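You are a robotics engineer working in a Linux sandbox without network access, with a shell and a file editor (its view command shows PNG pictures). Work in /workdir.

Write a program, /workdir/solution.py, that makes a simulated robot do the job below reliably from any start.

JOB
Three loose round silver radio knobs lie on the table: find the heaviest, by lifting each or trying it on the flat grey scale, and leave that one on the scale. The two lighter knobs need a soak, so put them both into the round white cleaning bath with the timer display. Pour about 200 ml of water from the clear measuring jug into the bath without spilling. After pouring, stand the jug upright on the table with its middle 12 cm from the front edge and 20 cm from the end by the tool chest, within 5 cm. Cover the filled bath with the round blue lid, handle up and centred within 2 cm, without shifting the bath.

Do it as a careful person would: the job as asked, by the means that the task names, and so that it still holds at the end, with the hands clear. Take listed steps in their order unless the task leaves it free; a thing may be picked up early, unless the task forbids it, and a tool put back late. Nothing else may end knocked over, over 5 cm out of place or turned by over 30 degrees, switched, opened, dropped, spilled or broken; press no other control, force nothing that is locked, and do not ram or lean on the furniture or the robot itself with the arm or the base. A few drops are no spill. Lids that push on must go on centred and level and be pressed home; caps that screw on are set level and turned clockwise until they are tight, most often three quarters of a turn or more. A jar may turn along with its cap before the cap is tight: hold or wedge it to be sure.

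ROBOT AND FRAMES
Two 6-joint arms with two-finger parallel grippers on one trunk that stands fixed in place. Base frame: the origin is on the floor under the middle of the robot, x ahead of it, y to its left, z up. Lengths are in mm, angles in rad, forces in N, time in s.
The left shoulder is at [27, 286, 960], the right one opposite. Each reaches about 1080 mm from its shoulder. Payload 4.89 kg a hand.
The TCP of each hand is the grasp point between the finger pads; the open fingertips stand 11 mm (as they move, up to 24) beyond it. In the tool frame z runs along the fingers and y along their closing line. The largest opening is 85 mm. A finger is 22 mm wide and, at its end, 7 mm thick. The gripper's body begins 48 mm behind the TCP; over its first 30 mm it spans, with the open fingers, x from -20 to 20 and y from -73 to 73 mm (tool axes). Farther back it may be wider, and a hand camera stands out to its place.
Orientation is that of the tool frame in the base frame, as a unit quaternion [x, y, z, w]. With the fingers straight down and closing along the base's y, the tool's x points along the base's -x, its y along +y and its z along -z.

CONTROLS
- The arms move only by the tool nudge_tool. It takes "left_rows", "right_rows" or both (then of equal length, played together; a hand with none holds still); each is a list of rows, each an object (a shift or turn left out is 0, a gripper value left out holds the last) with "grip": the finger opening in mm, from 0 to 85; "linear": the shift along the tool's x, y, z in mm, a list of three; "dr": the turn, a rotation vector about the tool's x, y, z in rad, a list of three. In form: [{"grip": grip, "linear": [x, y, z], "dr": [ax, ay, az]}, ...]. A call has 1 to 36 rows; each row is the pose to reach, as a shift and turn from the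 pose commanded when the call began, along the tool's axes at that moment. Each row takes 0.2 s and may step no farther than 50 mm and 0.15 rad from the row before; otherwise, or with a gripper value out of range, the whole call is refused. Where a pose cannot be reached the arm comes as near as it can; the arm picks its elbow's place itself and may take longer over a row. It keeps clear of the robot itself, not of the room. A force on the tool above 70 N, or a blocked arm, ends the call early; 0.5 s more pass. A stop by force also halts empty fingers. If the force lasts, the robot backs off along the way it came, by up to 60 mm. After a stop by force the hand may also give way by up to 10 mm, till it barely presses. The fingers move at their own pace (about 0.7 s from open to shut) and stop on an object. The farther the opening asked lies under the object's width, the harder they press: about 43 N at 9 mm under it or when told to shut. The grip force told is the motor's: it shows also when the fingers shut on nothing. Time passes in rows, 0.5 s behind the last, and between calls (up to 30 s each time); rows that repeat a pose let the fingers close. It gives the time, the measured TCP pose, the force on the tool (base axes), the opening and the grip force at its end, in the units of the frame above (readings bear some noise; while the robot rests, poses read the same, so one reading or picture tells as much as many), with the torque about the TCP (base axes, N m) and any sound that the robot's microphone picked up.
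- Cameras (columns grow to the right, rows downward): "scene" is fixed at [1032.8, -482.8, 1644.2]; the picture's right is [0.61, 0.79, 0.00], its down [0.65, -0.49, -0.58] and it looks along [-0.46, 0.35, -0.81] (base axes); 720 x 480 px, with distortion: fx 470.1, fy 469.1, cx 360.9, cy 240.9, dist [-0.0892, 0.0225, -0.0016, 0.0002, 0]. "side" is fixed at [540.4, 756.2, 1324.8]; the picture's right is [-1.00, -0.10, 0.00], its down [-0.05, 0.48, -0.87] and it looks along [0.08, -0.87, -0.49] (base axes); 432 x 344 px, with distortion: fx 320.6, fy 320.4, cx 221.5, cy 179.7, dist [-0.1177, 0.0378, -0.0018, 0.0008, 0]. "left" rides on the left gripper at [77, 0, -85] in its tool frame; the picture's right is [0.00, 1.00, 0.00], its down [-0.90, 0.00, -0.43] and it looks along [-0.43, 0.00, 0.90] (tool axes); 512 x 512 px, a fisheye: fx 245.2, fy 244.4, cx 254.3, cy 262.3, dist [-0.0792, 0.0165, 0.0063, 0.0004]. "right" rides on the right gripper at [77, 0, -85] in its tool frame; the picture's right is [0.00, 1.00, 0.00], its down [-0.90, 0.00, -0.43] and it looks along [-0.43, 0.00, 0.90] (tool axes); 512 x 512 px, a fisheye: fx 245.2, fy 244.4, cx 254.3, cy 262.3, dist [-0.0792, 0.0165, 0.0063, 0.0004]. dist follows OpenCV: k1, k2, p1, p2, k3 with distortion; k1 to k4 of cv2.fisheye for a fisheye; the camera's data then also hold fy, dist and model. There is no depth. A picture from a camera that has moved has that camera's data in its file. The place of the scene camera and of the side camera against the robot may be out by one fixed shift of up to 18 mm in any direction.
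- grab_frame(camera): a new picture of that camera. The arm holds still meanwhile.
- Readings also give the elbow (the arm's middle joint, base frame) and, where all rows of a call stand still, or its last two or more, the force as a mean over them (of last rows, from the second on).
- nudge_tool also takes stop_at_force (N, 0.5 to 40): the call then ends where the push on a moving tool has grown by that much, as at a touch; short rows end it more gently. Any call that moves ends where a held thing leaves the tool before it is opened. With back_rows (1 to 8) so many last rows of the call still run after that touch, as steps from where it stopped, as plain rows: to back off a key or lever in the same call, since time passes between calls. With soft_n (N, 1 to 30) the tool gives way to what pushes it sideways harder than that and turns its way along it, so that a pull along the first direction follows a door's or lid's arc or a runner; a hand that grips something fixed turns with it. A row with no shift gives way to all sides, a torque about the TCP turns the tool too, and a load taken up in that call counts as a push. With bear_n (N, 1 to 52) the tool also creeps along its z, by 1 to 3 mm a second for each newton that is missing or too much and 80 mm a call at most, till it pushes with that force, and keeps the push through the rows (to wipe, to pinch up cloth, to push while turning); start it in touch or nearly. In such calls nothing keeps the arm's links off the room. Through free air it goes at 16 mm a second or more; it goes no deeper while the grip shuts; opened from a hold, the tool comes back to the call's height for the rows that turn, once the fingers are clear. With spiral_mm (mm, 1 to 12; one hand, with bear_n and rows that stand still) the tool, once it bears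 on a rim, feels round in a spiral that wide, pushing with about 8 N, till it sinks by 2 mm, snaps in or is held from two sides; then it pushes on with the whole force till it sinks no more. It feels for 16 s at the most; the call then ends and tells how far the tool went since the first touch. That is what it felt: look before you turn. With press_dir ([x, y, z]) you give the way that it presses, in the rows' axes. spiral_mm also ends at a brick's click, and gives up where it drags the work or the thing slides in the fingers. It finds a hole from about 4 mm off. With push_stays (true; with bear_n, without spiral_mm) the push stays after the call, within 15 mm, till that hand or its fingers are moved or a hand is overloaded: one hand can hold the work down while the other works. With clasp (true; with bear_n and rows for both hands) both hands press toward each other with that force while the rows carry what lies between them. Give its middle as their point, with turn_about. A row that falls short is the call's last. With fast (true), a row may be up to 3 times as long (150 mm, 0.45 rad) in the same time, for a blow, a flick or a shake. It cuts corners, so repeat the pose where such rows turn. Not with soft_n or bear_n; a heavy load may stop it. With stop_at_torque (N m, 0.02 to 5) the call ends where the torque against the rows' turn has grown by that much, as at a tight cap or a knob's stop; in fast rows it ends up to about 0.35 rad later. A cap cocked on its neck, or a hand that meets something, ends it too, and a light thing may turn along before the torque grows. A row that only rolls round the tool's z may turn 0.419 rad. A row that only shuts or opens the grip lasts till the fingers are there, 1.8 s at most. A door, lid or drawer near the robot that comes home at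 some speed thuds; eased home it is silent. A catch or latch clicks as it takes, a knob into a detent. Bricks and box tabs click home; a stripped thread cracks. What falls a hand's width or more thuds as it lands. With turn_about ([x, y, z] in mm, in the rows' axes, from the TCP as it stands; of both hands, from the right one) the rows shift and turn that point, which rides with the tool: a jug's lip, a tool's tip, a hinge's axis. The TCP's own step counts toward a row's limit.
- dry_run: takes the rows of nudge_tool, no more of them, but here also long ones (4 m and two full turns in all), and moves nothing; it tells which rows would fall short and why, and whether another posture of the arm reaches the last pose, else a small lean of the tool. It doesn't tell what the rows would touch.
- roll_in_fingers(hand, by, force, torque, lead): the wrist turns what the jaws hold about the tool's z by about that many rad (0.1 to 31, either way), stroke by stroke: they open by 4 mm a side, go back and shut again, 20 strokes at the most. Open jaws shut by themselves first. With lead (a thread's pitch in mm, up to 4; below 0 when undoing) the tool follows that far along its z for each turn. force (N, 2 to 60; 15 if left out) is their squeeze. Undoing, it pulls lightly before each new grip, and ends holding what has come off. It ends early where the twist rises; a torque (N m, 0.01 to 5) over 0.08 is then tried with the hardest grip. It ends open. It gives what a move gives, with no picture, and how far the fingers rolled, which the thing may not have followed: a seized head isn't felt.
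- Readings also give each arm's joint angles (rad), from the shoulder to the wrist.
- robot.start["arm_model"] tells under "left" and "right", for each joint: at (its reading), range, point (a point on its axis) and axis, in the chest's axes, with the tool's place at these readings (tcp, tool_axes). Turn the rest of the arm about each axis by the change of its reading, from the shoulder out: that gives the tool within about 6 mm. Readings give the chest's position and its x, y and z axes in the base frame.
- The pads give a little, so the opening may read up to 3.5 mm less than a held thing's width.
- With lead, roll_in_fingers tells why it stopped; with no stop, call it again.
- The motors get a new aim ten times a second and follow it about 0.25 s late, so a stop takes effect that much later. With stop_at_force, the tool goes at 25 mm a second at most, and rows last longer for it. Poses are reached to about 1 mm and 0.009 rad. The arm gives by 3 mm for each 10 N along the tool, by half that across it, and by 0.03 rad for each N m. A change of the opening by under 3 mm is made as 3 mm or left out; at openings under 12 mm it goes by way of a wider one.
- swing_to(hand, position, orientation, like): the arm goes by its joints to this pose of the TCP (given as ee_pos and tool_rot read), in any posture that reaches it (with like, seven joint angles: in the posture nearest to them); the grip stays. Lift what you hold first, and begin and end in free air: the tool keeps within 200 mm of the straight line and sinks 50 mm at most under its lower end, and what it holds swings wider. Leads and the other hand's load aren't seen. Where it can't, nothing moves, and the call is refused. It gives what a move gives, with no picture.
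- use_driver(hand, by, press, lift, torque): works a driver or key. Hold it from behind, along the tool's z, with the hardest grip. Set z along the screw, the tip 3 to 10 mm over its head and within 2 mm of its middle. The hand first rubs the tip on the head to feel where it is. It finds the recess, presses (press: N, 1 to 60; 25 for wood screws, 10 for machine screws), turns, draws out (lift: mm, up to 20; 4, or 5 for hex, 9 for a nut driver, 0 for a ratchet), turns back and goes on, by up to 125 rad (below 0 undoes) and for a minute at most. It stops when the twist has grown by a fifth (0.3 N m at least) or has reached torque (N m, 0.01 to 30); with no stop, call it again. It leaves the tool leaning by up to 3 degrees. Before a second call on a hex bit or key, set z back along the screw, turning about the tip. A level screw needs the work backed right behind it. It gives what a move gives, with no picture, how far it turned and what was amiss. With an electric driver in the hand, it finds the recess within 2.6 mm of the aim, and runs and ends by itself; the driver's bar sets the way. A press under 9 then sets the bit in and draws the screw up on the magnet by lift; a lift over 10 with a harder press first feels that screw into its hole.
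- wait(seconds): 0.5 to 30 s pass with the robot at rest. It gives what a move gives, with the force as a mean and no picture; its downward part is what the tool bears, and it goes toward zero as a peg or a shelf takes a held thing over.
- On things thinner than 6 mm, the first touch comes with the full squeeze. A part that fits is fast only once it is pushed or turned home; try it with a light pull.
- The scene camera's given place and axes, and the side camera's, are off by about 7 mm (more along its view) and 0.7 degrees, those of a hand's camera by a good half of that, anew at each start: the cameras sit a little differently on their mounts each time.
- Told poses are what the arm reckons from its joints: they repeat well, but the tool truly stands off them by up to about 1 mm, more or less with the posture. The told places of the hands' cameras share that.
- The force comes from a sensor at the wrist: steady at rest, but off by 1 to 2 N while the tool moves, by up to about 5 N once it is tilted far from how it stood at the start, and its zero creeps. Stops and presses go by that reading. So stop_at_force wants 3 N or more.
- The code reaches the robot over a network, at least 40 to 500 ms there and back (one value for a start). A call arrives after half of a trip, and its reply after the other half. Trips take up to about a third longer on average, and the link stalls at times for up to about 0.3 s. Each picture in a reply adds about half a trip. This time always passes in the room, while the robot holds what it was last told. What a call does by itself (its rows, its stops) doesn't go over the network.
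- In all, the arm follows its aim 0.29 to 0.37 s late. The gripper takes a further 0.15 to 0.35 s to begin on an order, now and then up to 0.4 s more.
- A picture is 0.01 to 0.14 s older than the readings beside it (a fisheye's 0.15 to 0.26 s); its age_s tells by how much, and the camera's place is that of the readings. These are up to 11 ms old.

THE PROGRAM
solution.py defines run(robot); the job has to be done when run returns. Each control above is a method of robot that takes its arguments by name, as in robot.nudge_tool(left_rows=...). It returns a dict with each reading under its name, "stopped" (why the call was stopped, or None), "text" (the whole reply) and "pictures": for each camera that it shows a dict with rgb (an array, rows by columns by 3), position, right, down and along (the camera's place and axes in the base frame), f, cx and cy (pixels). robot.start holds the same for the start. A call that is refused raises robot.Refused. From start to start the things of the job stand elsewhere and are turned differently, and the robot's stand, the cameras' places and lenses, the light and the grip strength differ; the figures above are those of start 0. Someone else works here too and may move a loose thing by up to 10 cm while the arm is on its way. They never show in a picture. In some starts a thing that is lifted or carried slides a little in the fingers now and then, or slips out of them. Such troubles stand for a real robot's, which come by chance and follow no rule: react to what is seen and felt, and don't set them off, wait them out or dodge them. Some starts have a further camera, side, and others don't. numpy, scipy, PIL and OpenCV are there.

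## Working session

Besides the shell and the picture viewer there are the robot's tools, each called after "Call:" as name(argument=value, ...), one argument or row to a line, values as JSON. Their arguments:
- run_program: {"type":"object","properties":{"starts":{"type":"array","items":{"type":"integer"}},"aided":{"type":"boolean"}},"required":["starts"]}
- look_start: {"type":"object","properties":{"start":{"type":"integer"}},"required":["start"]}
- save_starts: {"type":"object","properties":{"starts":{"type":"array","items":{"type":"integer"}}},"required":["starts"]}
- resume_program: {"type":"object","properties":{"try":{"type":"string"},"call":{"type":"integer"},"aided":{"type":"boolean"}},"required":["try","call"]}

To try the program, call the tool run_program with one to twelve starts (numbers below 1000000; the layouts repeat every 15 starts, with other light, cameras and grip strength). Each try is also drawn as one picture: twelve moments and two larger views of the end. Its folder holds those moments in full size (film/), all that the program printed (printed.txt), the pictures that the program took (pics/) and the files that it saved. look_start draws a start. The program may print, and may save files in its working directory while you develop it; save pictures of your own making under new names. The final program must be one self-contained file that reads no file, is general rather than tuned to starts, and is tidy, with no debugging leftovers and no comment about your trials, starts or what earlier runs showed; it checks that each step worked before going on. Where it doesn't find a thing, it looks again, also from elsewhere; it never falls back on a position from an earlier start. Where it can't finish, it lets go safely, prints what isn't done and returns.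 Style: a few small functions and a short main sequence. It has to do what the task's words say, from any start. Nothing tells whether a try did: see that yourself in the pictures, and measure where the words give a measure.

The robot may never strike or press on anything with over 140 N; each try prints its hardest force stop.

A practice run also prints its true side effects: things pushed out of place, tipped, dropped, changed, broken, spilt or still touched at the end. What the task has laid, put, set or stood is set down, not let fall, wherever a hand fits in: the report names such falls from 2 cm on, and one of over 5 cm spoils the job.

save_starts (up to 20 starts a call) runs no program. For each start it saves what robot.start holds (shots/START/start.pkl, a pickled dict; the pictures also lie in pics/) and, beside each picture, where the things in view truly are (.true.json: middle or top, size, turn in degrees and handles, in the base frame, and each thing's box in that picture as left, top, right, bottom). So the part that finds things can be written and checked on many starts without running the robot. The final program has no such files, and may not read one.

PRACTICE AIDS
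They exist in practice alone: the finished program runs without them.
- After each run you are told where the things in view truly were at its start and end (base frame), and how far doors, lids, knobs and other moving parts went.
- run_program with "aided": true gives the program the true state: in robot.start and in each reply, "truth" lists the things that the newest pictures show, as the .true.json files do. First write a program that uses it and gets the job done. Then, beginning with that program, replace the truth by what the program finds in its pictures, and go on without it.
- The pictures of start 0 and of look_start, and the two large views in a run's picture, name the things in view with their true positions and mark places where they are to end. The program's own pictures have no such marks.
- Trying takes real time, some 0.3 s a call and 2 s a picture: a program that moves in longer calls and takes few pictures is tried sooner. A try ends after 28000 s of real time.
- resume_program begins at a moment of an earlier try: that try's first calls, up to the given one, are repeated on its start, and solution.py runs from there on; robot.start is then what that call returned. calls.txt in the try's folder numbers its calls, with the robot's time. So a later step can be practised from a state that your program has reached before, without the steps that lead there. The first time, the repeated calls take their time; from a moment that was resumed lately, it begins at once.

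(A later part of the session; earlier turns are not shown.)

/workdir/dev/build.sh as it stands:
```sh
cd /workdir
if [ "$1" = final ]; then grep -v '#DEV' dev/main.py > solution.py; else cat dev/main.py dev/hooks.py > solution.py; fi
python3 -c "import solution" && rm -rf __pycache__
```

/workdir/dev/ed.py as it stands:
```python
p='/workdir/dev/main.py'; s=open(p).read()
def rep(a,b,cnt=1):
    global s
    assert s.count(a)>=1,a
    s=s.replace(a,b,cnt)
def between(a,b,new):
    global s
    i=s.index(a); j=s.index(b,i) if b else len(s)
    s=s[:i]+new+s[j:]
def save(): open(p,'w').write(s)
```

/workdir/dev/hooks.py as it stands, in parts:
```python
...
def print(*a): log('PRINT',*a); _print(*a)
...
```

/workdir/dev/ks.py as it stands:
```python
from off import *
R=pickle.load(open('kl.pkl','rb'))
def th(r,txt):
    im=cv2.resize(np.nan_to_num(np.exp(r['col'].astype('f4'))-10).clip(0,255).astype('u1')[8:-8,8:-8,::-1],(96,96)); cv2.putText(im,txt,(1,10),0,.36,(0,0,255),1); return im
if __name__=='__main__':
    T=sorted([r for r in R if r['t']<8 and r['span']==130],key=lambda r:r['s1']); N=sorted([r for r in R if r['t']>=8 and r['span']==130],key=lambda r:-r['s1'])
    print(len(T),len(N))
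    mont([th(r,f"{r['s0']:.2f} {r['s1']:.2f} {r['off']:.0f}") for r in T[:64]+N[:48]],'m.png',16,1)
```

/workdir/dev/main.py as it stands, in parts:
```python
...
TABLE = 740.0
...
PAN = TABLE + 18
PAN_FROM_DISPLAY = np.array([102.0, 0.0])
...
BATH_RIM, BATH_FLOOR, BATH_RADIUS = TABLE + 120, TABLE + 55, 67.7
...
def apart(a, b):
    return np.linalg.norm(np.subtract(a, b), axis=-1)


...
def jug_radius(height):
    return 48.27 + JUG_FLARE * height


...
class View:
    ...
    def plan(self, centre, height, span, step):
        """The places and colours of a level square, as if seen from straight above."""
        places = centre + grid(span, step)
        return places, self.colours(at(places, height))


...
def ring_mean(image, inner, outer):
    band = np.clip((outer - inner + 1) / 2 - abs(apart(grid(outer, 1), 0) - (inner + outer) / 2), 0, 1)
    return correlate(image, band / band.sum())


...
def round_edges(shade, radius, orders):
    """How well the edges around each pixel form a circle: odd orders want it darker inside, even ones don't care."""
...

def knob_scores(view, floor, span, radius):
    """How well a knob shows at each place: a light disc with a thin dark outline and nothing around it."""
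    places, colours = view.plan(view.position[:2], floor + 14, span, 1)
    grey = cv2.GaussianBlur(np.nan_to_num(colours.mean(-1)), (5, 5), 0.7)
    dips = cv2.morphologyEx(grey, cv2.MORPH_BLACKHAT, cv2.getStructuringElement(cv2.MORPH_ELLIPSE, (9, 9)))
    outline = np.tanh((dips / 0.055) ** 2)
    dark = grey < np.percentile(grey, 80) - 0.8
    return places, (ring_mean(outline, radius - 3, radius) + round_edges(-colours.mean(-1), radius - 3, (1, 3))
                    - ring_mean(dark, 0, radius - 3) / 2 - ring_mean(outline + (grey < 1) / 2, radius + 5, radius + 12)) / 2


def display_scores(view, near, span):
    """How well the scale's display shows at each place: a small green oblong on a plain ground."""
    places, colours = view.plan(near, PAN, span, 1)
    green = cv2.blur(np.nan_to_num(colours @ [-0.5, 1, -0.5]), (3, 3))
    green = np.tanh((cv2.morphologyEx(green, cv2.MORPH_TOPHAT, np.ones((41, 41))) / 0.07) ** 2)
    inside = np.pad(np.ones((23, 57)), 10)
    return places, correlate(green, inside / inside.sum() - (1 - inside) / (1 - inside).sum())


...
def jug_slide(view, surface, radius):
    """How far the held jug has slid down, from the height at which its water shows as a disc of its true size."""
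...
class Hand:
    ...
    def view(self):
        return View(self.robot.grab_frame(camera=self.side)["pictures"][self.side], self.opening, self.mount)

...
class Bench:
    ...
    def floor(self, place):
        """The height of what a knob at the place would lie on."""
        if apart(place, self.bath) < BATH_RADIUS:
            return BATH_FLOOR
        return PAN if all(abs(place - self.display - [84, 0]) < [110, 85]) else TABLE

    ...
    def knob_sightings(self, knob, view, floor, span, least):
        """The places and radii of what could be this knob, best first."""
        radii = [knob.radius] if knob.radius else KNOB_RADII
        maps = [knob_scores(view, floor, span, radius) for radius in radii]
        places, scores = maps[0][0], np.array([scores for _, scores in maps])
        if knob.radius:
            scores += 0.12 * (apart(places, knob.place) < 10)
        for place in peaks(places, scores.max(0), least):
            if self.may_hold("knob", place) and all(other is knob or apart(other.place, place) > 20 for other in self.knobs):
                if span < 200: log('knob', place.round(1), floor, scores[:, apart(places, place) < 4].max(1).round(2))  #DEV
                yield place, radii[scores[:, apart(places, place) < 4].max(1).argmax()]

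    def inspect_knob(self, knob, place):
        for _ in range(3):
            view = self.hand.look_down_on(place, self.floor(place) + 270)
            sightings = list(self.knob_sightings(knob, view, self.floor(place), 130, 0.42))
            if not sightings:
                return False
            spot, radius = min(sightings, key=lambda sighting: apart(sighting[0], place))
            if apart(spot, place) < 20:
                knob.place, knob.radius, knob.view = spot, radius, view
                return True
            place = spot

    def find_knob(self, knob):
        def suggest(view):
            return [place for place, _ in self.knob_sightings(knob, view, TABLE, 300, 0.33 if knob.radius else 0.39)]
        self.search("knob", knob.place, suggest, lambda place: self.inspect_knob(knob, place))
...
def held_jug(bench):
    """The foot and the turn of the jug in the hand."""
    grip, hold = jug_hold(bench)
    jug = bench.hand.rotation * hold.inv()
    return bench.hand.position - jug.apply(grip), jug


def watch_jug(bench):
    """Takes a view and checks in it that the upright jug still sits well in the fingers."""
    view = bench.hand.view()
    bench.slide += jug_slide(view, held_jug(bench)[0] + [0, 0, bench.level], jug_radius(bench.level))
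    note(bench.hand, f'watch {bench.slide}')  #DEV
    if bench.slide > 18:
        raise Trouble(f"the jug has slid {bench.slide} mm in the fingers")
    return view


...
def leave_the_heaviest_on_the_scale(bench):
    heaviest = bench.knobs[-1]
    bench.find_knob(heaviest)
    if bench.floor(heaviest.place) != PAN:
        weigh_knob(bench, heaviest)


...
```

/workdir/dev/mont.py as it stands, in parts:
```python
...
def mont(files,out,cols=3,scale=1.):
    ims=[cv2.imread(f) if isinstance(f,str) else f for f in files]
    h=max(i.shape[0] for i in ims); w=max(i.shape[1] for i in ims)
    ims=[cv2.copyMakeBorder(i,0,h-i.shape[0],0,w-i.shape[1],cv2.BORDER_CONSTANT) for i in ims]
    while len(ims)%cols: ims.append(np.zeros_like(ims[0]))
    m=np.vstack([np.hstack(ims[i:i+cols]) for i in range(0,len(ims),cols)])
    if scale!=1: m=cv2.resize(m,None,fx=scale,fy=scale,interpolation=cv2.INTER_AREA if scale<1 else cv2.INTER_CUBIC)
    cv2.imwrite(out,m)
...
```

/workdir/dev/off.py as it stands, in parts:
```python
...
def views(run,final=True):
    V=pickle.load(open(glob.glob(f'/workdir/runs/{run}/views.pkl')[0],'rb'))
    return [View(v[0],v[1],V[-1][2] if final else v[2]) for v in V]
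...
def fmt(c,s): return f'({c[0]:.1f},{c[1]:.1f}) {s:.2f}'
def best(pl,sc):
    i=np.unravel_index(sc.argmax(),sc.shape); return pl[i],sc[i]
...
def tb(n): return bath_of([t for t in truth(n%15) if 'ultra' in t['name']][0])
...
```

View /workdir/dev/m.png

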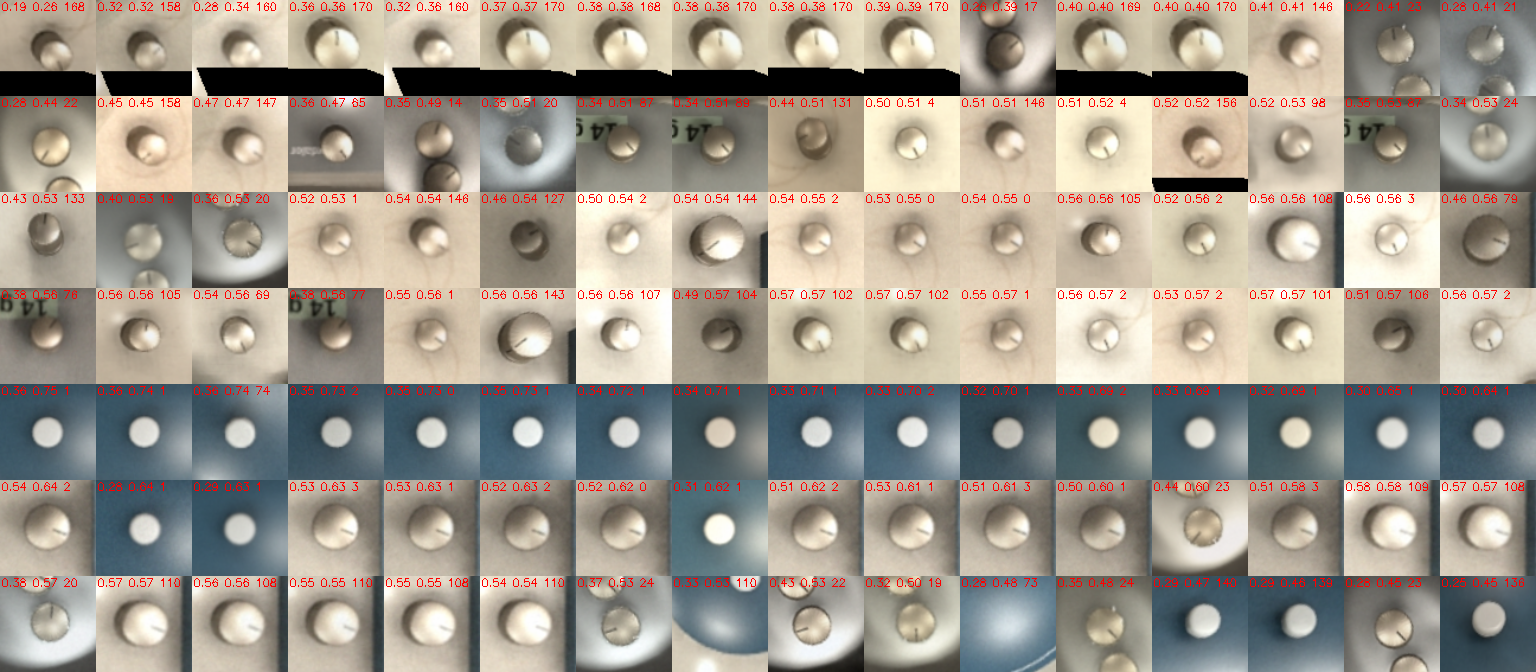

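```bash
cd /workdir/dev; cat > t.py <<'E'
from ks import *
for r in R:
    c=r['col'].astype('f4'); F=r['F']; blue=ring_mean(c@[-2,0,2]>0.35,r['r']+5,r['r']+12)[44:53,44:53].ravel()
    r['s2']=((F[0]+F[1]-F[2]/2-F[3]+np.maximum(F[4]-blue,0))/2).max(); r['b']=blue.mean()
isbath=lambda r: apart(r['p'],tb(int(r['run'].split('t')[-1])))<45
N=sorted([r for r in R if r['t']>=8 and r['span']==130 and r['run']!='009_start24' and not isbath(r)],key=lambda r:-r['s2'])
L=sorted([r for r in R if r['t']>=14 and r['span']==300 and r['run'] not in('009_start24','009_start32')],key=lambda r:-r['s2'])
B=sorted([r for r in R if r['span']==130 and isbath(r) and r['fl']==BATH_FLOOR],key=lambda r:r['s2'])
P=sorted([r for r in R if r['t']<8 and r['span']==130 and r['fl']==PAN],key=lambda r:r['s2'])
N=[r for r in N if r['run']!='009_start32']
print(len(B))
mont([th(r,f"{r['s0']:.2f} {r['s2']:.2f} {r['off']:.0f}") for r in N[:32]+L[:32]+B[:16]+P[:16]],'m.png',16,1)
E
python3 t.py
```

```text
30
```

View /workdir/dev/m.png

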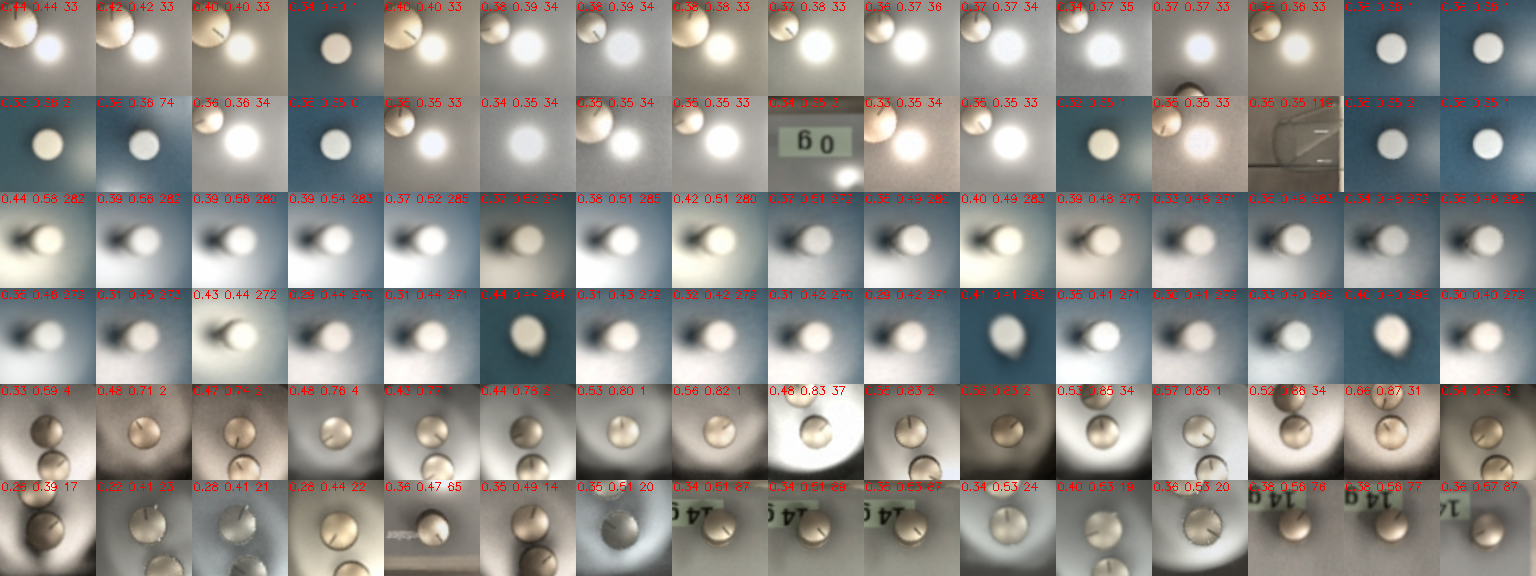

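```bash
cd /workdir/dev; cat > t.py <<'E'
from ks import *
num=lambda r:int(r['run'].split('t')[-1])
isbath=lambda r: apart(r['p'],tb(num(r)))<45
for r in R:
    c=r['col'].astype('f4'); r['b']=ring_mean(c@[-2,0,2]>0.25,r['r']+5,r['r']+12)[44:53,44:53].ravel(); r['ib']=isbath(r)
ok=lambda r:r['run'] not in('009_start24','009_start32')
S={'N':[r for r in R if r['t']>=8 and r['span']==130 and ok(r) and not r['ib']],
'L':[r for r in R if r['t']>=14 and r['span']==300 and ok(r) and r['b'].mean()<.1],
'B':[r for r in R if r['span']==130 and r['ib'] and r['fl']==BATH_FLOOR],
'P':[r for r in R if r['t']<8 and r['span']==130 and r['fl']==PAN and not r['ib'] and r['off']<110],
'T':[r for r in R if r['t']<8 and r['span']==130 and r['fl']==TABLE and r['off']<110],
'LT':[r for r in R if r['t']<10 and r['span']==300 and r['off']<200]}
for w in ((.5,.5,.25,.5,.5),(.6,.4,.25,.5,.5),(.65,.35,.25,.5,.5),(.6,.4,.25,.6,.5),(.6,.4,.15,.6,.6),(.6,.4,0,.6,.5),(.65,.4,.25,.65,.55),(.7,.35,.2,.7,.6)):
    o=str(w)
    for k,L in S.items():
        s=np.sort([(w[0]*r['F'][0]+w[1]*r['F'][1]-w[2]*r['F'][2]-w[3]*r['F'][3]+w[4]*np.maximum(r['F'][4]-r['b'],0)).max() for r in L])
        o+=f' {k}{s[[-1,-4]] if k in "NL" else s[[0,3]]}'
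    print(o)
E
python3 t.py
```

```text
(0.5, 0.5, 0.25, 0.5, 0.5) N[0.44 0.4 ] L[0.58 0.49] B[0.59 0.76] P[0.47 0.53] T[0.51 0.53] LT[0.38 0.51]
(0.6, 0.4, 0.25, 0.5, 0.5) N[0.39 0.39] L[0.54 0.47] B[0.66 0.77] P[0.49 0.55] T[0.56 0.57] LT[0.4  0.54]
(0.65, 0.35, 0.25, 0.5, 0.5) N[0.42 0.41] L[0.54 0.46] B[0.69 0.78] P[0.51 0.56] T[0.58 0.59] LT[0.41 0.56]
(0.6, 0.4, 0.25, 0.6, 0.5) N[0.38 0.37] L[0.54 0.46] B[0.65 0.77] P[0.48 0.53] T[0.56 0.57] LT[0.38 0.54]
(0.6, 0.4, 0.15, 0.6, 0.6) N[0.41 0.39] L[0.57 0.48] B[0.76 0.83] P[0.52 0.58] T[0.56 0.58] LT[0.39 0.55]
(0.6, 0.4, 0, 0.6, 0.5) N[0.44 0.43] L[0.54 0.46] B[0.74 0.77] P[0.5  0.57] T[0.56 0.58] LT[0.38 0.54]
(0.65, 0.4, 0.25, 0.65, 0.55) N[0.41 0.4 ] L[0.57 0.49] B[0.71 0.83] P[0.52 0.57] T[0.59 0.61] LT[0.4  0.58]
(0.7, 0.35, 0.2, 0.7, 0.6) N[0.44 0.43] L[0.59 0.49] B[0.8  0.86] P[0.55 0.6 ] T[0.61 0.64] LT[0.41 0.61]
```

```bash
cd /workdir/dev; cat > e.py <<'E'
from ed import *
between('def knob_scores','def display_scores','''def knob_scores(view, floor, span, radius):
    """How well a knob shows at each place: a light, warm disc with a thin dark outline and nothing around it."""
    places, colours = view.plan(view.position[:2], floor + 14, span, 1)
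    grey = cv2.GaussianBlur(np.nan_to_num(colours.mean(-1)), (5, 5), 0.7)
    blue = cv2.GaussianBlur(colours @ [-2, 0, 2], (5, 5), 1)
    dips = cv2.morphologyEx(grey, cv2.MORPH_BLACKHAT, cv2.getStructuringElement(cv2.MORPH_ELLIPSE, (9, 9)))
    lines = np.tanh((dips / 0.055) ** 2)
    outlined = ring_mean(lines, radius - 3, radius) - ring_mean(lines + (grey < 1) / 2, radius + 5, radius + 12)
    light = round_edges(-colours.mean(-1), radius - 3, (1, 3))
    warm = round_edges(blue, radius - 1, (1, 3)) - ring_mean(blue > 0.25, radius + 5, radius + 12)
    dark = ring_mean(grey < np.percentile(grey, 80) - 0.8, 0, radius - 3)
    return places, 0.6 * outlined + 0.4 * light + 0.5 * np.maximum(warm, 0) - 0.25 * dark


''')
rep('''        if knob.radius:
            scores += 0.12 * (apart(places, knob.place) < 10)
''','')
rep('self.floor(place), 130, 0.42))','self.floor(place), 130, 0.40 if knob.radius else 0.45))')
rep('0.33 if knob.radius else 0.39','0.33 if knob.radius else 0.40')
rep('''    if bench.floor(heaviest.place) != PAN:
''','''    if apart(heaviest.place, bench.display + PAN_FROM_DISPLAY) > 45:
''')
rep('''    bench.slide += jug_slide(view, held_jug(bench)[0] + [0, 0, bench.level], jug_radius(bench.level))
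''','''    bench.slide = jug_slide(view, held_jug(bench)[0] + [0, 0, bench.slide + bench.level], jug_radius(bench.level))
''')
save()
E
python3 e.py; sh build.sh; cat > t.py <<'E'
from off import *
for s,i,p in ((18,32,(385,214)),(22,39,(388,240)),(24,32,(425,245))):
    V=views(f'015_start{s}'); v=V[i]
    pl,sc=knob_scores(v,PAN,130,14.5); print(s,v.position,sc[apart(pl,p)<6].max(),fmt(*best(pl,sc)),sc[apart(pl,p)>20].max())
    for v in V[i+1:i+3]:
        pl,sc=knob_scores(v,TABLE if v.position[2]>1100 else PAN,300,14.5); m=apart(pl,p)<20
        if m.any(): print('   ',v.position,sc[m].max())
E
python3 t.py
```

```text
18 [ 462.51  176.   1027.74] 0.5836381928412742 (385.5,215.0) 0.58 0.26879167583388186
    [ 474.01   32.68 1110.25] 0.3852061876642784
    [ 694.46   83.29 1110.  ] 4.205610099627423e-05
22 [ 464.87  226.04 1028.34] 0.5925846447954916 (389.9,243.0) 0.59 0.3057196397049389
    [ 470.31   85.34 1110.53] 0.44859962403128234
    [ 385.32  250.53 1027.95] 0.6278803753752377
24 [ 507.08  216.64 1028.88] 0.5488110808680267 (425.1,244.6) 0.55 0.2379310043020761
    [ 516.1    79.48 1109.88] 0.3700566992056133
    [ 736.71  129.18 1109.83] -0.28385895490646357
```

Call:
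run_program(
  starts=[18,22,24,19,21,25,27,29,38,41],
  aided=true,
)

```text
start 18: the program ran to its end; ended at 341 s after 184 calls; force stops 0; side effects: none; picture: runs/016_start18/film.png
truly, at the start (base frame, mm): pulled tuning knob middle [648.0, -7.0, 749.0], turned 59.0 degrees; parts scale pan top [463.0, 170.0, 758.0], turned -90.0 degrees; pulled tone knob middle [612.0, -84.0, 749.0], turned -65.0 degrees; ultrasonic bath middle [791.0, -331.0, 800.0], turned -20.0 degrees; pulled tone knob middle [579.0, -224.0, 749.0], turned 38.0 degrees; water jug middle [364.0, -272.0, 812.0], turned -88.0 degrees; table end top [430.0, -230.0, 740.0], turned -90.0 degrees; bath lid middle [447.0, -18.0, 756.0], turned -82.0 degrees; sorting tray middle [628.0, 165.0, 750.0], turned -90.0 degrees; parts scale middle [445.0, 170.0, 749.0], turned -90.0 degrees; parts scale tare button middle [359.0, 115.0, 759.0], slid to -0.0 (shut 0.0, open 2.0); tuner circuit board middle [730.0, -25.0, 749.0], turned -82.0 degrees; sponge middle [570.0, -320.0, 756.0]
truly, at the end (base frame, mm): pulled tuning knob middle [588.0, 40.0, 760.0], turned 52.0 degrees; parts scale pan top [463.0, 170.0, 758.0], turned -90.0 degrees; pulled tone knob middle [613.0, -81.0, 749.0], turned -63.0 degrees; ultrasonic bath middle [791.0, -331.0, 800.0], turned -20.0 degrees; pulled tone knob middle [582.0, -221.0, 749.0], turned 46.0 degrees; water jug middle [364.0, -272.0, 812.0], turned -88.0 degrees; table end top [430.0, -230.0, 740.0], turned -90.0 degrees; bath lid middle [447.0, -18.0, 756.0], turned -82.0 degrees; sponge middle [570.0, -320.0, 756.0]; bath start button middle [792.0, -430.0, 774.0], slid to -0.0 (shut 0.0, open 2.0); tuner circuit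 board middle [730.0, -25.0, 749.0], turned -82.0 degrees; dial cord pulley middle [597.0, 415.0, 756.0], turned to 0.0 degrees (shut 0.0, open 360.0)
truly, parts that move: parts scale tare button slides from 0 (shut) to 2 (open) mm: -0 at the start, -0 to -0 on the way, -0 at the end; dial cord pulley turns from 0 (shut) to 360 (open) degrees: 0 at the start, 0 to 0 on the way, 0 at the end; bath start button slides from 0 (shut) to 2 (open) mm: -0 at the start, -0 to -0 on the way, -0 at the end; soldering station heat knob turns from 0 (shut) to 270 (open) degrees: 0 at the start, 0 to 0 on the way, 0 at the end; dial cord pulley turns from 0 (shut) to 360 (open) degrees: 0 at the start, 0 to 0 on the way, 0 at the end; dial cord pulley turns from 0 (shut) to 360 (open) degrees: -0 at the start, -0 to -0 on the way, -0 at the end; soldering station power button slides from 0 (shut) to 2 (open) mm: -0 at the start, -0 to -0 on the way, -0 at the end; dial cord pulley turns from 0 (shut) to 360 (open) degrees: -0 at the start, -0 to -0 on the way, -0 at the end
The 29 mm knob weighs 14 g
The 29 mm knob weighs 14 g
return_knob: the held thing slipped out; trying again
weigh_knob: the held thing slipped out; trying again
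weigh_knob: the knob is nowhere to be seen; trying again
weigh_knob: the knob is nowhere to be seen; trying again
Stopped: the knob is nowhere to be seen. Not done: weigh the knobs, leave the heaviest on the scale, soak the lighter knobs, make room for the jug, pour the water, stand the jug, cover the bath, check and withdraw

start 22: the program ran to its end; ended at 549 s after 262 calls; force stops 0; side effects: none; picture: runs/016_start22/film.png
truly, at the start (base frame, mm): pulled tuning knob middle [634.0, -11.0, 749.0], turned -112.0 degrees; parts scale pan top [463.0, 220.0, 758.0], turned -90.0 degrees; pulled tone knob middle [657.0, -92.0, 749.0], turned 122.0 degrees; ultrasonic bath middle [829.0, -275.0, 800.0], turned -98.0 degrees; pulled tone knob middle [472.0, -115.0, 749.0], turned 56.0 degrees; water jug middle [415.0, -250.0, 812.0], turned 0.0 degrees; table end top [430.0, -180.0, 740.0], turned -90.0 degrees; bath lid middle [430.0, 20.0, 756.0], turned -90.0 degrees; sponge middle [570.0, -270.0, 756.0]; parts scale tare button middle [359.0, 165.0, 759.0], slid to -0.0 (shut 0.0, open 2.0); parts scale middle [445.0, 220.0, 749.0], turned -90.0 degrees
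truly, at the end (base frame, mm): pulled tuning knob middle [460.0, 221.0, 767.0], turned -114.0 degrees; parts scale pan top [463.0, 220.0, 758.0], turned -90.0 degrees; pulled tone knob middle [859.0, -272.0, 804.0], turned 130.0 degrees; ultrasonic bath middle [829.0, -275.0, 800.0], turned -98.0 degrees; pulled tone knob middle [828.0, -278.0, 804.0], turned 162.0 degrees; water jug middle [455.0, -166.0, 812.0], turned 2.0 degrees; table end top [430.0, -180.0, 740.0], turned -90.0 degrees; bath lid middle [841.0, -276.0, 871.0], turned -91.0 degrees; sponge middle [570.0, -270.0, 756.0]; dial cord pulley middle [597.0, 465.0, 756.0], turned to 0.0 degrees (shut 0.0, open 360.0); three pulley bracket middle [605.0, 462.0, 753.0], turned -90.0 degrees; dial cord pulley middle [606.0, 467.0, 747.0], turned to -0.0 degrees (shut 0.0, open 360.0); tuner circuit board middle [730.0, 25.0, 749.0], turned -82.0 degrees
truly, parts that move: parts scale tare button slides from 0 (shut) to 2 (open) mm: -0 at the start, -0 to -0 on the way, -0 at the end; dial cord pulley turns from 0 (shut) to 360 (open) degrees: 0 at the start, 0 to 0 on the way, 0 at the end; dial cord pulley turns from 0 (shut) to 360 (open) degrees: -0 at the start, -0 to -0 on the way, -0 at the end; bath start button slides from 0 (shut) to 2 (open) mm: -0 at the start, -0 to -0 on the way, -0 at the end; dial cord pulley turns from 0 (shut) to 360 (open) degrees: 0 at the start, 0 to 0 on the way, 0 at the end; soldering station heat knob turns from 0 (shut) to 270 (open) degrees: 0 at the start, 0 to 0 on the way, 0 at the end; soldering station power button slides from 0 (shut) to 2 (open) mm: -0 at the start, -0 to -0 on the way, -0 at the end; dial cord pulley turns from 0 (shut) to 360 (open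) degrees: -0 at the start, -0 to -0 on the way, -0 at the end
The 29 mm knob weighs 14 g
The 29 mm knob weighs 14 g
The 41 mm knob weighs 30 g
soak_knob: the fingers shut to 0 mm; trying again
202 ml poured

start 24: the program ran to its end; ended at 488 s after 245 calls; force stops 0; side effects: none; picture: runs/016_start24/film.png
truly, at the start (base frame, mm): pulled tuning knob middle [681.0, -9.0, 749.0], turned -176.0 degrees; parts scale pan top [513.0, 220.0, 758.0], turned -90.0 degrees; pulled tone knob middle [599.0, -29.0, 749.0], turned 26.0 degrees; ultrasonic bath middle [818.0, -195.0, 800.0], turned -93.0 degrees; pulled tone knob middle [553.0, -117.0, 749.0], turned 44.0 degrees; water jug middle [423.0, -294.0, 812.0], turned -89.0 degrees; table end top [480.0, -180.0, 740.0], turned -90.0 degrees; bath lid middle [439.0, 29.0, 756.0], turned 168.0 degrees; parts scale middle [495.0, 220.0, 749.0], turned -90.0 degrees; parts scale tare button middle [409.0, 165.0, 759.0], slid to -0.0 (shut 0.0, open 2.0); sorting tray middle [678.0, 215.0, 750.0], turned -90.0 degrees; sponge middle [620.0, -270.0, 756.0]; tuner circuit board middle [780.0, 25.0, 749.0], turned -82.0 degrees; bath start button middle [724.0, -225.0, 774.0], slid to -0.0 (shut 0.0, open 2.0)
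truly, at the end (base frame, mm): pulled tuning knob middle [511.0, 218.0, 767.0], turned -176.0 degrees; parts scale pan top [513.0, 220.0, 758.0], turned -90.0 degrees; pulled tone knob middle [847.0, -193.0, 804.0], turned 42.0 degrees; ultrasonic bath middle [818.0, -196.0, 800.0], turned -94.0 degrees; pulled tone knob middle [814.0, -202.0, 804.0], turned 59.0 degrees; water jug middle [503.0, -171.0, 812.0], turned -2.0 degrees; table end top [480.0, -180.0, 740.0], turned -90.0 degrees; bath lid middle [829.0, -196.0, 871.0], turned 168.0 degrees; sponge middle [620.0, -270.0, 756.0]; bath start button middle [723.0, -224.0, 774.0], slid to -0.0 (shut 0.0, open 2.0); tuner circuit board middle [780.0, 25.0, 749.0], turned -82.0 degrees
truly, parts that move: parts scale tare button slides from 0 (shut) to 2 (open) mm: -0 at the start, -0 to -0 on the way, -0 at the end; bath start button slides from 0 (shut) to 2 (open) mm: -0 at the start, -0 to -0 on the way, -0 at the end; dial cord pulley turns from 0 (shut) to 360 (open) degrees: 0 at the start, 0 to 0 on the way, 0 at the end; soldering station power button slides from 0 (shut) to 2 (open) mm: -0 at the start, -0 to -0 on the way, -0 at the end; soldering station heat knob turns from 0 (shut) to 270 (open) degrees: 0 at the start, 0 to 0 on the way, 0 at the end; dial cord pulley turns from 0 (shut) to 360 (open) degrees: 0 at the start, 0 to 0 on the way, 0 at the end; dial cord pulley turns from 0 (shut) to 360 (open) degrees: -0 at the start, -0 to -0 on the way, -0 at the end; dial cord pulley turns from 0 (shut) to 360 (open) degrees: -0 at the start, -0 to -0 on the way, -0 at the end
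The 29 mm knob weighs 14 g
The 29 mm knob weighs 14 g
The 41 mm knob weighs 30 g
202 ml poured

start 19: the program ran to its end; ended at 502 s after 249 calls; force stops 0; side effects: none; picture: runs/016_start19/film.png
truly, at the start (base frame, mm): pulled tuning knob middle [688.0, 53.0, 749.0], turned 173.0 degrees; parts scale pan top [513.0, 220.0, 758.0], turned -90.0 degrees; pulled tone knob middle [691.0, -34.0, 749.0], turned 31.0 degrees; ultrasonic bath middle [872.0, -196.0, 800.0], turned -7.0 degrees; pulled tone knob middle [655.0, -105.0, 749.0], turned -14.0 degrees; water jug middle [444.0, -271.0, 812.0], turned 86.0 degrees; table end top [480.0, -180.0, 740.0], turned -90.0 degrees; bath lid middle [523.0, 22.0, 756.0], turned -94.0 degrees; sponge middle [620.0, -270.0, 756.0]; parts scale middle [495.0, 220.0, 749.0], turned -90.0 degrees; parts scale tare button middle [409.0, 165.0, 759.0], slid to -0.0 (shut 0.0, open 2.0)
truly, at the end (base frame, mm): pulled tuning knob middle [511.0, 221.0, 767.0], turned 172.0 degrees; parts scale pan top [513.0, 220.0, 758.0], turned -90.0 degrees; pulled tone knob middle [888.0, -178.0, 804.0], turned 46.0 degrees; ultrasonic bath middle [872.0, -196.0, 800.0], turned -7.0 degrees; pulled tone knob middle [857.0, -187.0, 804.0], turned 5.0 degrees; water jug middle [504.0, -166.0, 812.0], turned 1.0 degrees; table end top [480.0, -180.0, 740.0], turned -90.0 degrees; bath lid middle [875.0, -184.0, 871.0], turned -94.0 degrees; sponge middle [620.0, -270.0, 756.0]; tuner circuit board middle [780.0, 25.0, 749.0], turned -82.0 degrees
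truly, parts that move: parts scale tare button slides from 0 (shut) to 2 (open) mm: -0 at the start, -0 to -0 on the way, -0 at the end; bath start button slides from 0 (shut) to 2 (open) mm: -0 at the start, -0 to -0 on the way, -0 at the end; soldering station heat knob turns from 0 (shut) to 270 (open) degrees: 0 at the start, 0 to 0 on the way, 0 at the end; dial cord pulley turns from 0 (shut) to 360 (open) degrees: 0 at the start, 0 to 0 on the way, 0 at the end; soldering station power button slides from 0 (shut) to 2 (open) mm: -0 at the start, -0 to -0 on the way, -0 at the end; dial cord pulley turns from 0 (shut) to 360 (open) degrees: 0 at the start, 0 to 0 on the way, 0 at the end; dial cord pulley turns from 0 (shut) to 360 (open) degrees: -0 at the start, -0 to -0 on the way, -0 at the end; dial cord pulley turns from 0 (shut) to 360 (open) degrees: -0 at the start, -0 to -0 on the way, -0 at the end
The 29 mm knob weighs 14 g
The 29 mm knob weighs 14 g
The 41 mm knob weighs 30 g
200 ml poured

start 21: the program ran to its end; ended at 644 s after 293 calls; force stops 0; side effects: none; picture: runs/016_start21/film.png
truly, at the start (base frame, mm): pulled tuning knob middle [639.0, 4.0, 749.0], turned 130.0 degrees; parts scale pan top [463.0, 170.0, 758.0], turned -90.0 degrees; pulled tone knob middle [585.0, -83.0, 749.0], turned -29.0 degrees; ultrasonic bath middle [764.0, -313.0, 800.0], turned -36.0 degrees; pulled tone knob middle [505.0, -145.0, 749.0], turned -5.0 degrees; water jug middle [410.0, -305.0, 812.0], turned -90.0 degrees; table end top [430.0, -230.0, 740.0], turned -90.0 degrees; bath lid middle [430.0, -30.0, 756.0], turned -90.0 degrees; parts scale middle [445.0, 170.0, 749.0], turned -90.0 degrees; sorting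 tray middle [628.0, 165.0, 750.0], turned -90.0 degrees; sponge middle [570.0, -320.0, 756.0]; parts scale tare button middle [359.0, 115.0, 759.0], slid to -0.0 (shut 0.0, open 2.0)
truly, at the end (base frame, mm): pulled tuning knob middle [459.0, 170.0, 767.0], turned 131.0 degrees; parts scale pan top [463.0, 170.0, 758.0], turned -90.0 degrees; pulled tone knob middle [789.0, -299.0, 804.0], turned 55.0 degrees; ultrasonic bath middle [764.0, -313.0, 800.0], turned -36.0 degrees; pulled tone knob middle [756.0, -304.0, 804.0], turned 1.0 degrees; water jug middle [455.0, -217.0, 812.0], turned 0.0 degrees; table end top [430.0, -230.0, 740.0], turned -90.0 degrees; bath lid middle [772.0, -302.0, 871.0], turned -90.0 degrees; sponge middle [570.0, -320.0, 756.0]; bath start button middle [738.0, -408.0, 774.0], slid to -0.0 (shut 0.0, open 2.0); dial cord pulley middle [597.0, 415.0, 756.0], turned to 0.0 degrees (shut 0.0, open 360.0); tuner circuit board middle [730.0, -25.0, 749.0], turned -82.0 degrees
truly, parts that move: parts scale tare button slides from 0 (shut) to 2 (open) mm: -0 at the start, -0 to -0 on the way, -0 at the end; bath start button slides from 0 (shut) to 2 (open) mm: -0 at the start, -0 to -0 on the way, -0 at the end; dial cord pulley turns from 0 (shut) to 360 (open) degrees: 0 at the start, 0 to 0 on the way, 0 at the end; soldering station heat knob turns from 0 (shut) to 270 (open) degrees: 0 at the start, 0 to 0 on the way, 0 at the end; soldering station power button slides from 0 (shut) to 2 (open) mm: -0 at the start, -0 to -0 on the way, -0 at the end; dial cord pulley turns from 0 (shut) to 360 (open) degrees: 0 at the start, 0 to 0 on the way, 0 at the end; dial cord pulley turns from 0 (shut) to 360 (open) degrees: -0 at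 the start, -0 to -0 on the way, -0 at the end; dial cord pulley turns from 0 (shut) to 360 (open) degrees: -0 at the start, -0 to -0 on the way, -0 at the end
The 29 mm knob weighs 14 g
return_knob: the fingers shut to 0 mm; trying again
The 29 mm knob weighs 14 g
The 41 mm knob weighs 30 g
170 ml poured
213 ml poured

start 25: the program ran to its end; ended at 529 s after 245 calls; force stops 0; side effects: none; picture: runs/016_start25/film.png
truly, at the start (base frame, mm): pulled tuning knob middle [641.0, 63.0, 749.0], turned -51.0 degrees; parts scale pan top [513.0, 220.0, 758.0], turned -90.0 degrees; pulled tone knob middle [711.0, -64.0, 749.0], turned 23.0 degrees; ultrasonic bath middle [854.0, -140.0, 800.0], turned -101.0 degrees; pulled tone knob middle [651.0, -97.0, 749.0], turned -90.0 degrees; water jug middle [416.0, -265.0, 812.0], turned 93.0 degrees; table end top [480.0, -180.0, 740.0], turned -90.0 degrees; bath lid middle [480.0, 20.0, 756.0], turned -90.0 degrees; parts scale middle [495.0, 220.0, 749.0], turned -90.0 degrees; parts scale tare button middle [409.0, 165.0, 759.0], slid to -0.0 (shut 0.0, open 2.0); sponge middle [620.0, -270.0, 756.0]; sorting tray middle [678.0, 215.0, 750.0], turned -90.0 degrees
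truly, at the end (base frame, mm): pulled tuning knob middle [510.0, 219.0, 767.0], turned -97.0 degrees; parts scale pan top [513.0, 220.0, 758.0], turned -90.0 degrees; pulled tone knob middle [880.0, -137.0, 804.0], turned 45.0 degrees; ultrasonic bath middle [853.0, -140.0, 800.0], turned -102.0 degrees; pulled tone knob middle [847.0, -149.0, 804.0], turned -70.0 degrees; water jug middle [501.0, -168.0, 812.0], turned 1.0 degrees; table end top [480.0, -180.0, 740.0], turned -90.0 degrees; bath lid middle [864.0, -143.0, 871.0], turned -89.0 degrees; sponge middle [620.0, -270.0, 756.0]; bath start button middle [755.0, -156.0, 774.0], slid to -0.0 (shut 0.0, open 2.0); tuner circuit board middle [780.0, 25.0, 749.0], turned -82.0 degrees
truly, parts that move: parts scale tare button slides from 0 (shut) to 2 (open) mm: -0 at the start, -0 to -0 on the way, -0 at the end; bath start button slides from 0 (shut) to 2 (open) mm: -0 at the start, -0 to -0 on the way, -0 at the end; dial cord pulley turns from 0 (shut) to 360 (open) degrees: 0 at the start, 0 to 0 on the way, 0 at the end; dial cord pulley turns from 0 (shut) to 360 (open) degrees: -0 at the start, -0 to -0 on the way, -0 at the end; dial cord pulley turns from 0 (shut) to 360 (open) degrees: -0 at the start, -0 to -0 on the way, -0 at the end; dial cord pulley turns from 0 (shut) to 360 (open) degrees: 0 at the start, 0 to 0 on the way, 0 at the end; soldering station heat knob turns from 0 (shut) to 270 (open) degrees: 0 at the start, 0 to 0 on the way, 0 at the end; soldering station power button slides from 0 (shut) to 2 (open) mm: -0 at the start, -0 to -0 on the way, -0 at the end
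The 29 mm knob weighs 14 g
The 29 mm knob weighs 14 g
The 41 mm knob weighs 30 g
193 ml poured

start 27: the program ran to its end; ended at 494 s after 244 calls; force stops 0; side effects: none; picture: runs/016_start27/film.png
truly, at the start (base frame, mm): pulled tuning knob middle [629.0, 19.0, 749.0], turned -168.0 degrees; parts scale pan top [463.0, 220.0, 758.0], turned -90.0 degrees; pulled tone knob middle [625.0, -80.0, 749.0], turned -78.0 degrees; ultrasonic bath middle [813.0, -162.0, 800.0], turned -23.0 degrees; pulled tone knob middle [608.0, -145.0, 749.0], turned -66.0 degrees; water jug middle [393.0, -218.0, 812.0], turned 74.0 degrees; table end top [430.0, -180.0, 740.0], turned -90.0 degrees; bath lid middle [430.0, 20.0, 756.0], turned -90.0 degrees; parts scale tare button middle [359.0, 165.0, 759.0], slid to -0.0 (shut 0.0, open 2.0); parts scale middle [445.0, 220.0, 749.0], turned -90.0 degrees; sponge middle [570.0, -270.0, 756.0]
truly, at the end (base frame, mm): pulled tuning knob middle [461.0, 220.0, 767.0], turned -169.0 degrees; parts scale pan top [463.0, 220.0, 758.0], turned -90.0 degrees; pulled tone knob middle [834.0, -147.0, 804.0], turned -60.0 degrees; ultrasonic bath middle [813.0, -162.0, 800.0], turned -24.0 degrees; pulled tone knob middle [801.0, -158.0, 804.0], turned -46.0 degrees; water jug middle [457.0, -167.0, 812.0], turned 1.0 degrees; table end top [430.0, -180.0, 740.0], turned -90.0 degrees; bath lid middle [819.0, -152.0, 871.0], turned -90.0 degrees; sponge middle [570.0, -270.0, 756.0]; dial cord pulley middle [597.0, 465.0, 756.0], turned to 0.0 degrees (shut 0.0, open 360.0); bath start button middle [808.0, -261.0, 774.0], slid to -0.0 (shut 0.0, open 2.0); three pulley bracket middle [605.0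, 462.0, 753.0], turned -90.0 degrees; tuner circuit board middle [730.0, 25.0, 749.0], turned -82.0 degrees
truly, parts that move: parts scale tare button slides from 0 (shut) to 2 (open) mm: -0 at the start, -0 to -0 on the way, -0 at the end; bath start button slides from 0 (shut) to 2 (open) mm: -0 at the start, -0 to -0 on the way, -0 at the end; dial cord pulley turns from 0 (shut) to 360 (open) degrees: 0 at the start, 0 to 0 on the way, 0 at the end; soldering station heat knob turns from 0 (shut) to 270 (open) degrees: 0 at the start, 0 to 0 on the way, 0 at the end; soldering station power button slides from 0 (shut) to 2 (open) mm: -0 at the start, -0 to -0 on the way, -0 at the end; dial cord pulley turns from 0 (shut) to 360 (open) degrees: 0 at the start, 0 to 0 on the way, 0 at the end; dial cord pulley turns from 0 (shut) to 360 (open) degrees: -0 at the start, -0 to -0 on the way, -0 at the end; dial cord pulley turns from 0 (shut) to 360 (open) degrees: -0 at the start, -0 to -0 on the way, -0 at the end
The 29 mm knob weighs 14 g
The 29 mm knob weighs 14 g
The 41 mm knob weighs 30 g
193 ml poured

start 29: the program ran to its end; ended at 542 s after 247 calls; force stops 0; side effects: none; picture: runs/016_start29/film.png
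truly, at the start (base frame, mm): pulled tuning knob middle [677.0, 5.0, 749.0], turned -156.0 degrees; parts scale pan top [513.0, 170.0, 758.0], turned -90.0 degrees; pulled tone knob middle [688.0, -173.0, 749.0], turned -80.0 degrees; ultrasonic bath middle [854.0, -230.0, 800.0], turned -168.0 degrees; pulled tone knob middle [571.0, -223.0, 749.0], turned 34.0 degrees; water jug middle [460.0, -305.0, 812.0], turned -90.0 degrees; table end top [480.0, -230.0, 740.0], turned -90.0 degrees; bath lid middle [480.0, -30.0, 756.0], turned -90.0 degrees; parts scale middle [495.0, 170.0, 749.0], turned -90.0 degrees; parts scale tare button middle [409.0, 115.0, 759.0], slid to -0.0 (shut 0.0, open 2.0); sorting tray middle [678.0, 165.0, 750.0], turned -90.0 degrees; tuner circuit board middle [780.0, -25.0, 749.0], turned -82.0 degrees
truly, at the end (base frame, mm): pulled tuning knob middle [511.0, 171.0, 767.0], turned -156.0 degrees; parts scale pan top [513.0, 170.0, 758.0], turned -90.0 degrees; pulled tone knob middle [873.0, -237.0, 804.0], turned -69.0 degrees; ultrasonic bath middle [854.0, -230.0, 800.0], turned -168.0 degrees; pulled tone knob middle [840.0, -244.0, 804.0], turned 59.0 degrees; water jug middle [502.0, -216.0, 812.0], turned 1.0 degrees; table end top [480.0, -230.0, 740.0], turned -90.0 degrees; bath lid middle [858.0, -243.0, 871.0], turned -88.0 degrees; sponge middle [620.0, -320.0, 756.0]; bath start button middle [800.0, -147.0, 774.0], slid to -0.0 (shut 0.0, open 2.0); tuner circuit board middle [780.0, -25.0, 749.0], turned -82.0 degrees
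truly, parts that move: parts scale tare button slides from 0 (shut) to 2 (open) mm: -0 at the start, -0 to -0 on the way, -0 at the end; bath start button slides from 0 (shut) to 2 (open) mm: -0 at the start, -0 to -0 on the way, -0 at the end; dial cord pulley turns from 0 (shut) to 360 (open) degrees: 0 at the start, 0 to 0 on the way, 0 at the end; soldering station power button slides from 0 (shut) to 2 (open) mm: -0 at the start, -0 to -0 on the way, -0 at the end; soldering station heat knob turns from 0 (shut) to 270 (open) degrees: 0 at the start, 0 to 0 on the way, 0 at the end; dial cord pulley turns from 0 (shut) to 360 (open) degrees: 0 at the start, 0 to 0 on the way, 0 at the end; dial cord pulley turns from 0 (shut) to 360 (open) degrees: -0 at the start, -0 to -0 on the way, -0 at the end; dial cord pulley turns from 0 (shut) to 360 (open) degrees: -0 at the start, -0 to -0 on the way, -0 at the end
The 29 mm knob weighs 14 g
The 29 mm knob weighs 14 g
The 41 mm knob weighs 30 g
202 ml poured

start 38: the program ran to its end; ended at 613 s after 247 calls; force stops 0; side effects: none; picture: runs/016_start38/film.png
truly, at the start (base frame, mm): pulled tuning knob middle [689.0, 30.0, 749.0], turned -39.0 degrees; parts scale pan top [513.0, 220.0, 758.0], turned -90.0 degrees; pulled tone knob middle [784.0, -103.0, 749.0], turned 178.0 degrees; ultrasonic bath middle [849.0, -273.0, 800.0], turned -116.0 degrees; pulled tone knob middle [605.0, -156.0, 749.0], turned -94.0 degrees; water jug middle [460.0, -255.0, 812.0], turned -90.0 degrees; table end top [480.0, -180.0, 740.0], turned -90.0 degrees; bath lid middle [480.0, 20.0, 756.0], turned -90.0 degrees; sponge middle [620.0, -270.0, 756.0]; parts scale tare button middle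 [409.0, 165.0, 759.0], slid to -0.0 (shut 0.0, open 2.0)
truly, at the end (base frame, mm): pulled tuning knob middle [511.0, 217.0, 767.0], turned -40.0 degrees; parts scale pan top [513.0, 220.0, 758.0], turned -90.0 degrees; pulled tone knob middle [876.0, -276.0, 804.0], turned -175.0 degrees; ultrasonic bath middle [849.0, -273.0, 800.0], turned -116.0 degrees; pulled tone knob middle [843.0, -282.0, 804.0], turned -38.0 degrees; water jug middle [504.0, -172.0, 812.0], turned -1.0 degrees; table end top [480.0, -180.0, 740.0], turned -90.0 degrees; bath lid middle [861.0, -278.0, 871.0], turned -89.0 degrees; sponge middle [620.0, -270.0, 756.0]; tuner circuit board middle [780.0, 25.0, 749.0], turned -82.0 degrees
truly, parts that move: parts scale tare button slides from 0 (shut) to 2 (open) mm: -0 at the start, -0 to -0 on the way, -0 at the end; bath start button slides from 0 (shut) to 2 (open) mm: -0 at the start, -0 to -0 on the way, -0 at the end; dial cord pulley turns from 0 (shut) to 360 (open) degrees: 0 at the start, 0 to 0 on the way, 0 at the end; dial cord pulley turns from 0 (shut) to 360 (open) degrees: 0 at the start, 0 to 0 on the way, 0 at the end; dial cord pulley turns from 0 (shut) to 360 (open) degrees: -0 at the start, -0 to -0 on the way, -0 at the end; soldering station power button slides from 0 (shut) to 2 (open) mm: -0 at the start, -0 to -0 on the way, -0 at the end; soldering station heat knob turns from 0 (shut) to 270 (open) degrees: 0 at the start, 0 to 0 on the way, 0 at the end; dial cord pulley turns from 0 (shut) to 360 (open) degrees: -0 at the start, -0 to -0 on the way, -0 at the end
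The 29 mm knob weighs 14 g
The 29 mm knob weighs 14 g
The 41 mm knob weighs 30 g
204 ml poured

start 41: the program ran to its end; ended at 584 s after 275 calls; force stops 0; side effects: none; picture: runs/016_start41/film.png
truly, at the start (base frame, mm): pulled tuning knob middle [565.0, 42.0, 749.0], turned 127.0 degrees; parts scale pan top [463.0, 220.0, 758.0], turned -90.0 degrees; pulled tone knob middle [703.0, -117.0, 749.0], turned -152.0 degrees; ultrasonic bath middle [803.0, -246.0, 800.0], turned -91.0 degrees; pulled tone knob middle [563.0, -169.0, 749.0], turned 102.0 degrees; water jug middle [410.0, -255.0, 812.0], turned -90.0 degrees; table end top [430.0, -180.0, 740.0], turned -90.0 degrees; bath lid middle [430.0, 20.0, 756.0], turned -90.0 degrees; sorting tray middle [628.0, 215.0, 750.0], turned -90.0 degrees; parts scale middle [445.0, 220.0, 749.0], turned -90.0 degrees; parts scale tare button middle [359.0, 165.0, 759.0], slid to -0.0 (shut 0.0, open 2.0); tuner circuit board middle [730.0, 25.0, 749.0], turned -82.0 degrees
truly, at the end (base frame, mm): pulled tuning knob middle [462.0, 218.0, 767.0], turned 127.0 degrees; parts scale pan top [463.0, 220.0, 758.0], turned -90.0 degrees; pulled tone knob middle [831.0, -243.0, 804.0], turned -122.0 degrees; ultrasonic bath middle [803.0, -246.0, 800.0], turned -91.0 degrees; pulled tone knob middle [796.0, -252.0, 804.0], turned -180.0 degrees; water jug middle [456.0, -169.0, 812.0], turned -1.0 degrees; table end top [430.0, -180.0, 740.0], turned -90.0 degrees; bath lid middle [815.0, -247.0, 871.0], turned -90.0 degrees; sponge middle [570.0, -270.0, 756.0]; bath start button middle [710.0, -279.0, 774.0], slid to -0.0 (shut 0.0, open 2.0); dial cord pulley middle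 [597.0, 465.0, 756.0], turned to 0.0 degrees (shut 0.0, open 360.0); three pulley bracket middle [605.0, 462.0, 753.0], turned -90.0 degrees; dial cord pulley middle [606.0, 468.0, 747.0], turned to -0.0 degrees (shut 0.0, open 360.0); dial cord pulley middle [607.0, 483.0, 744.0], turned to -0.0 degrees (shut 0.0, open 360.0); tuner circuit board middle [730.0, 25.0, 749.0], turned -82.0 degrees
truly, parts that move: parts scale tare button slides from 0 (shut) to 2 (open) mm: -0 at the start, -0 to -0 on the way, -0 at the end; dial cord pulley turns from 0 (shut) to 360 (open) degrees: 0 at the start, 0 to 0 on the way, 0 at the end; dial cord pulley turns from 0 (shut) to 360 (open) degrees: -0 at the start, -0 to -0 on the way, -0 at the end; dial cord pulley turns from 0 (shut) to 360 (open) degrees: -0 at the start, -0 to -0 on the way, -0 at the end; bath start button slides from 0 (shut) to 2 (open) mm: -0 at the start, -0 to -0 on the way, -0 at the end; dial cord pulley turns from 0 (shut) to 360 (open) degrees: 0 at the start, 0 to 0 on the way, 0 at the end; soldering station heat knob turns from 0 (shut) to 270 (open) degrees: 0 at the start, 0 to 0 on the way, 0 at the end; soldering station power button slides from 0 (shut) to 2 (open) mm: -0 at the start, -0 to -0 on the way, -0 at the end
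The 29 mm knob weighs 14 g
return_knob: the held thing slipped out; trying again
The 29 mm knob weighs 14 g
The 41 mm knob weighs 30 g
pour: the jug has slid 36 mm in the fingers; trying again
206 ml poured
```

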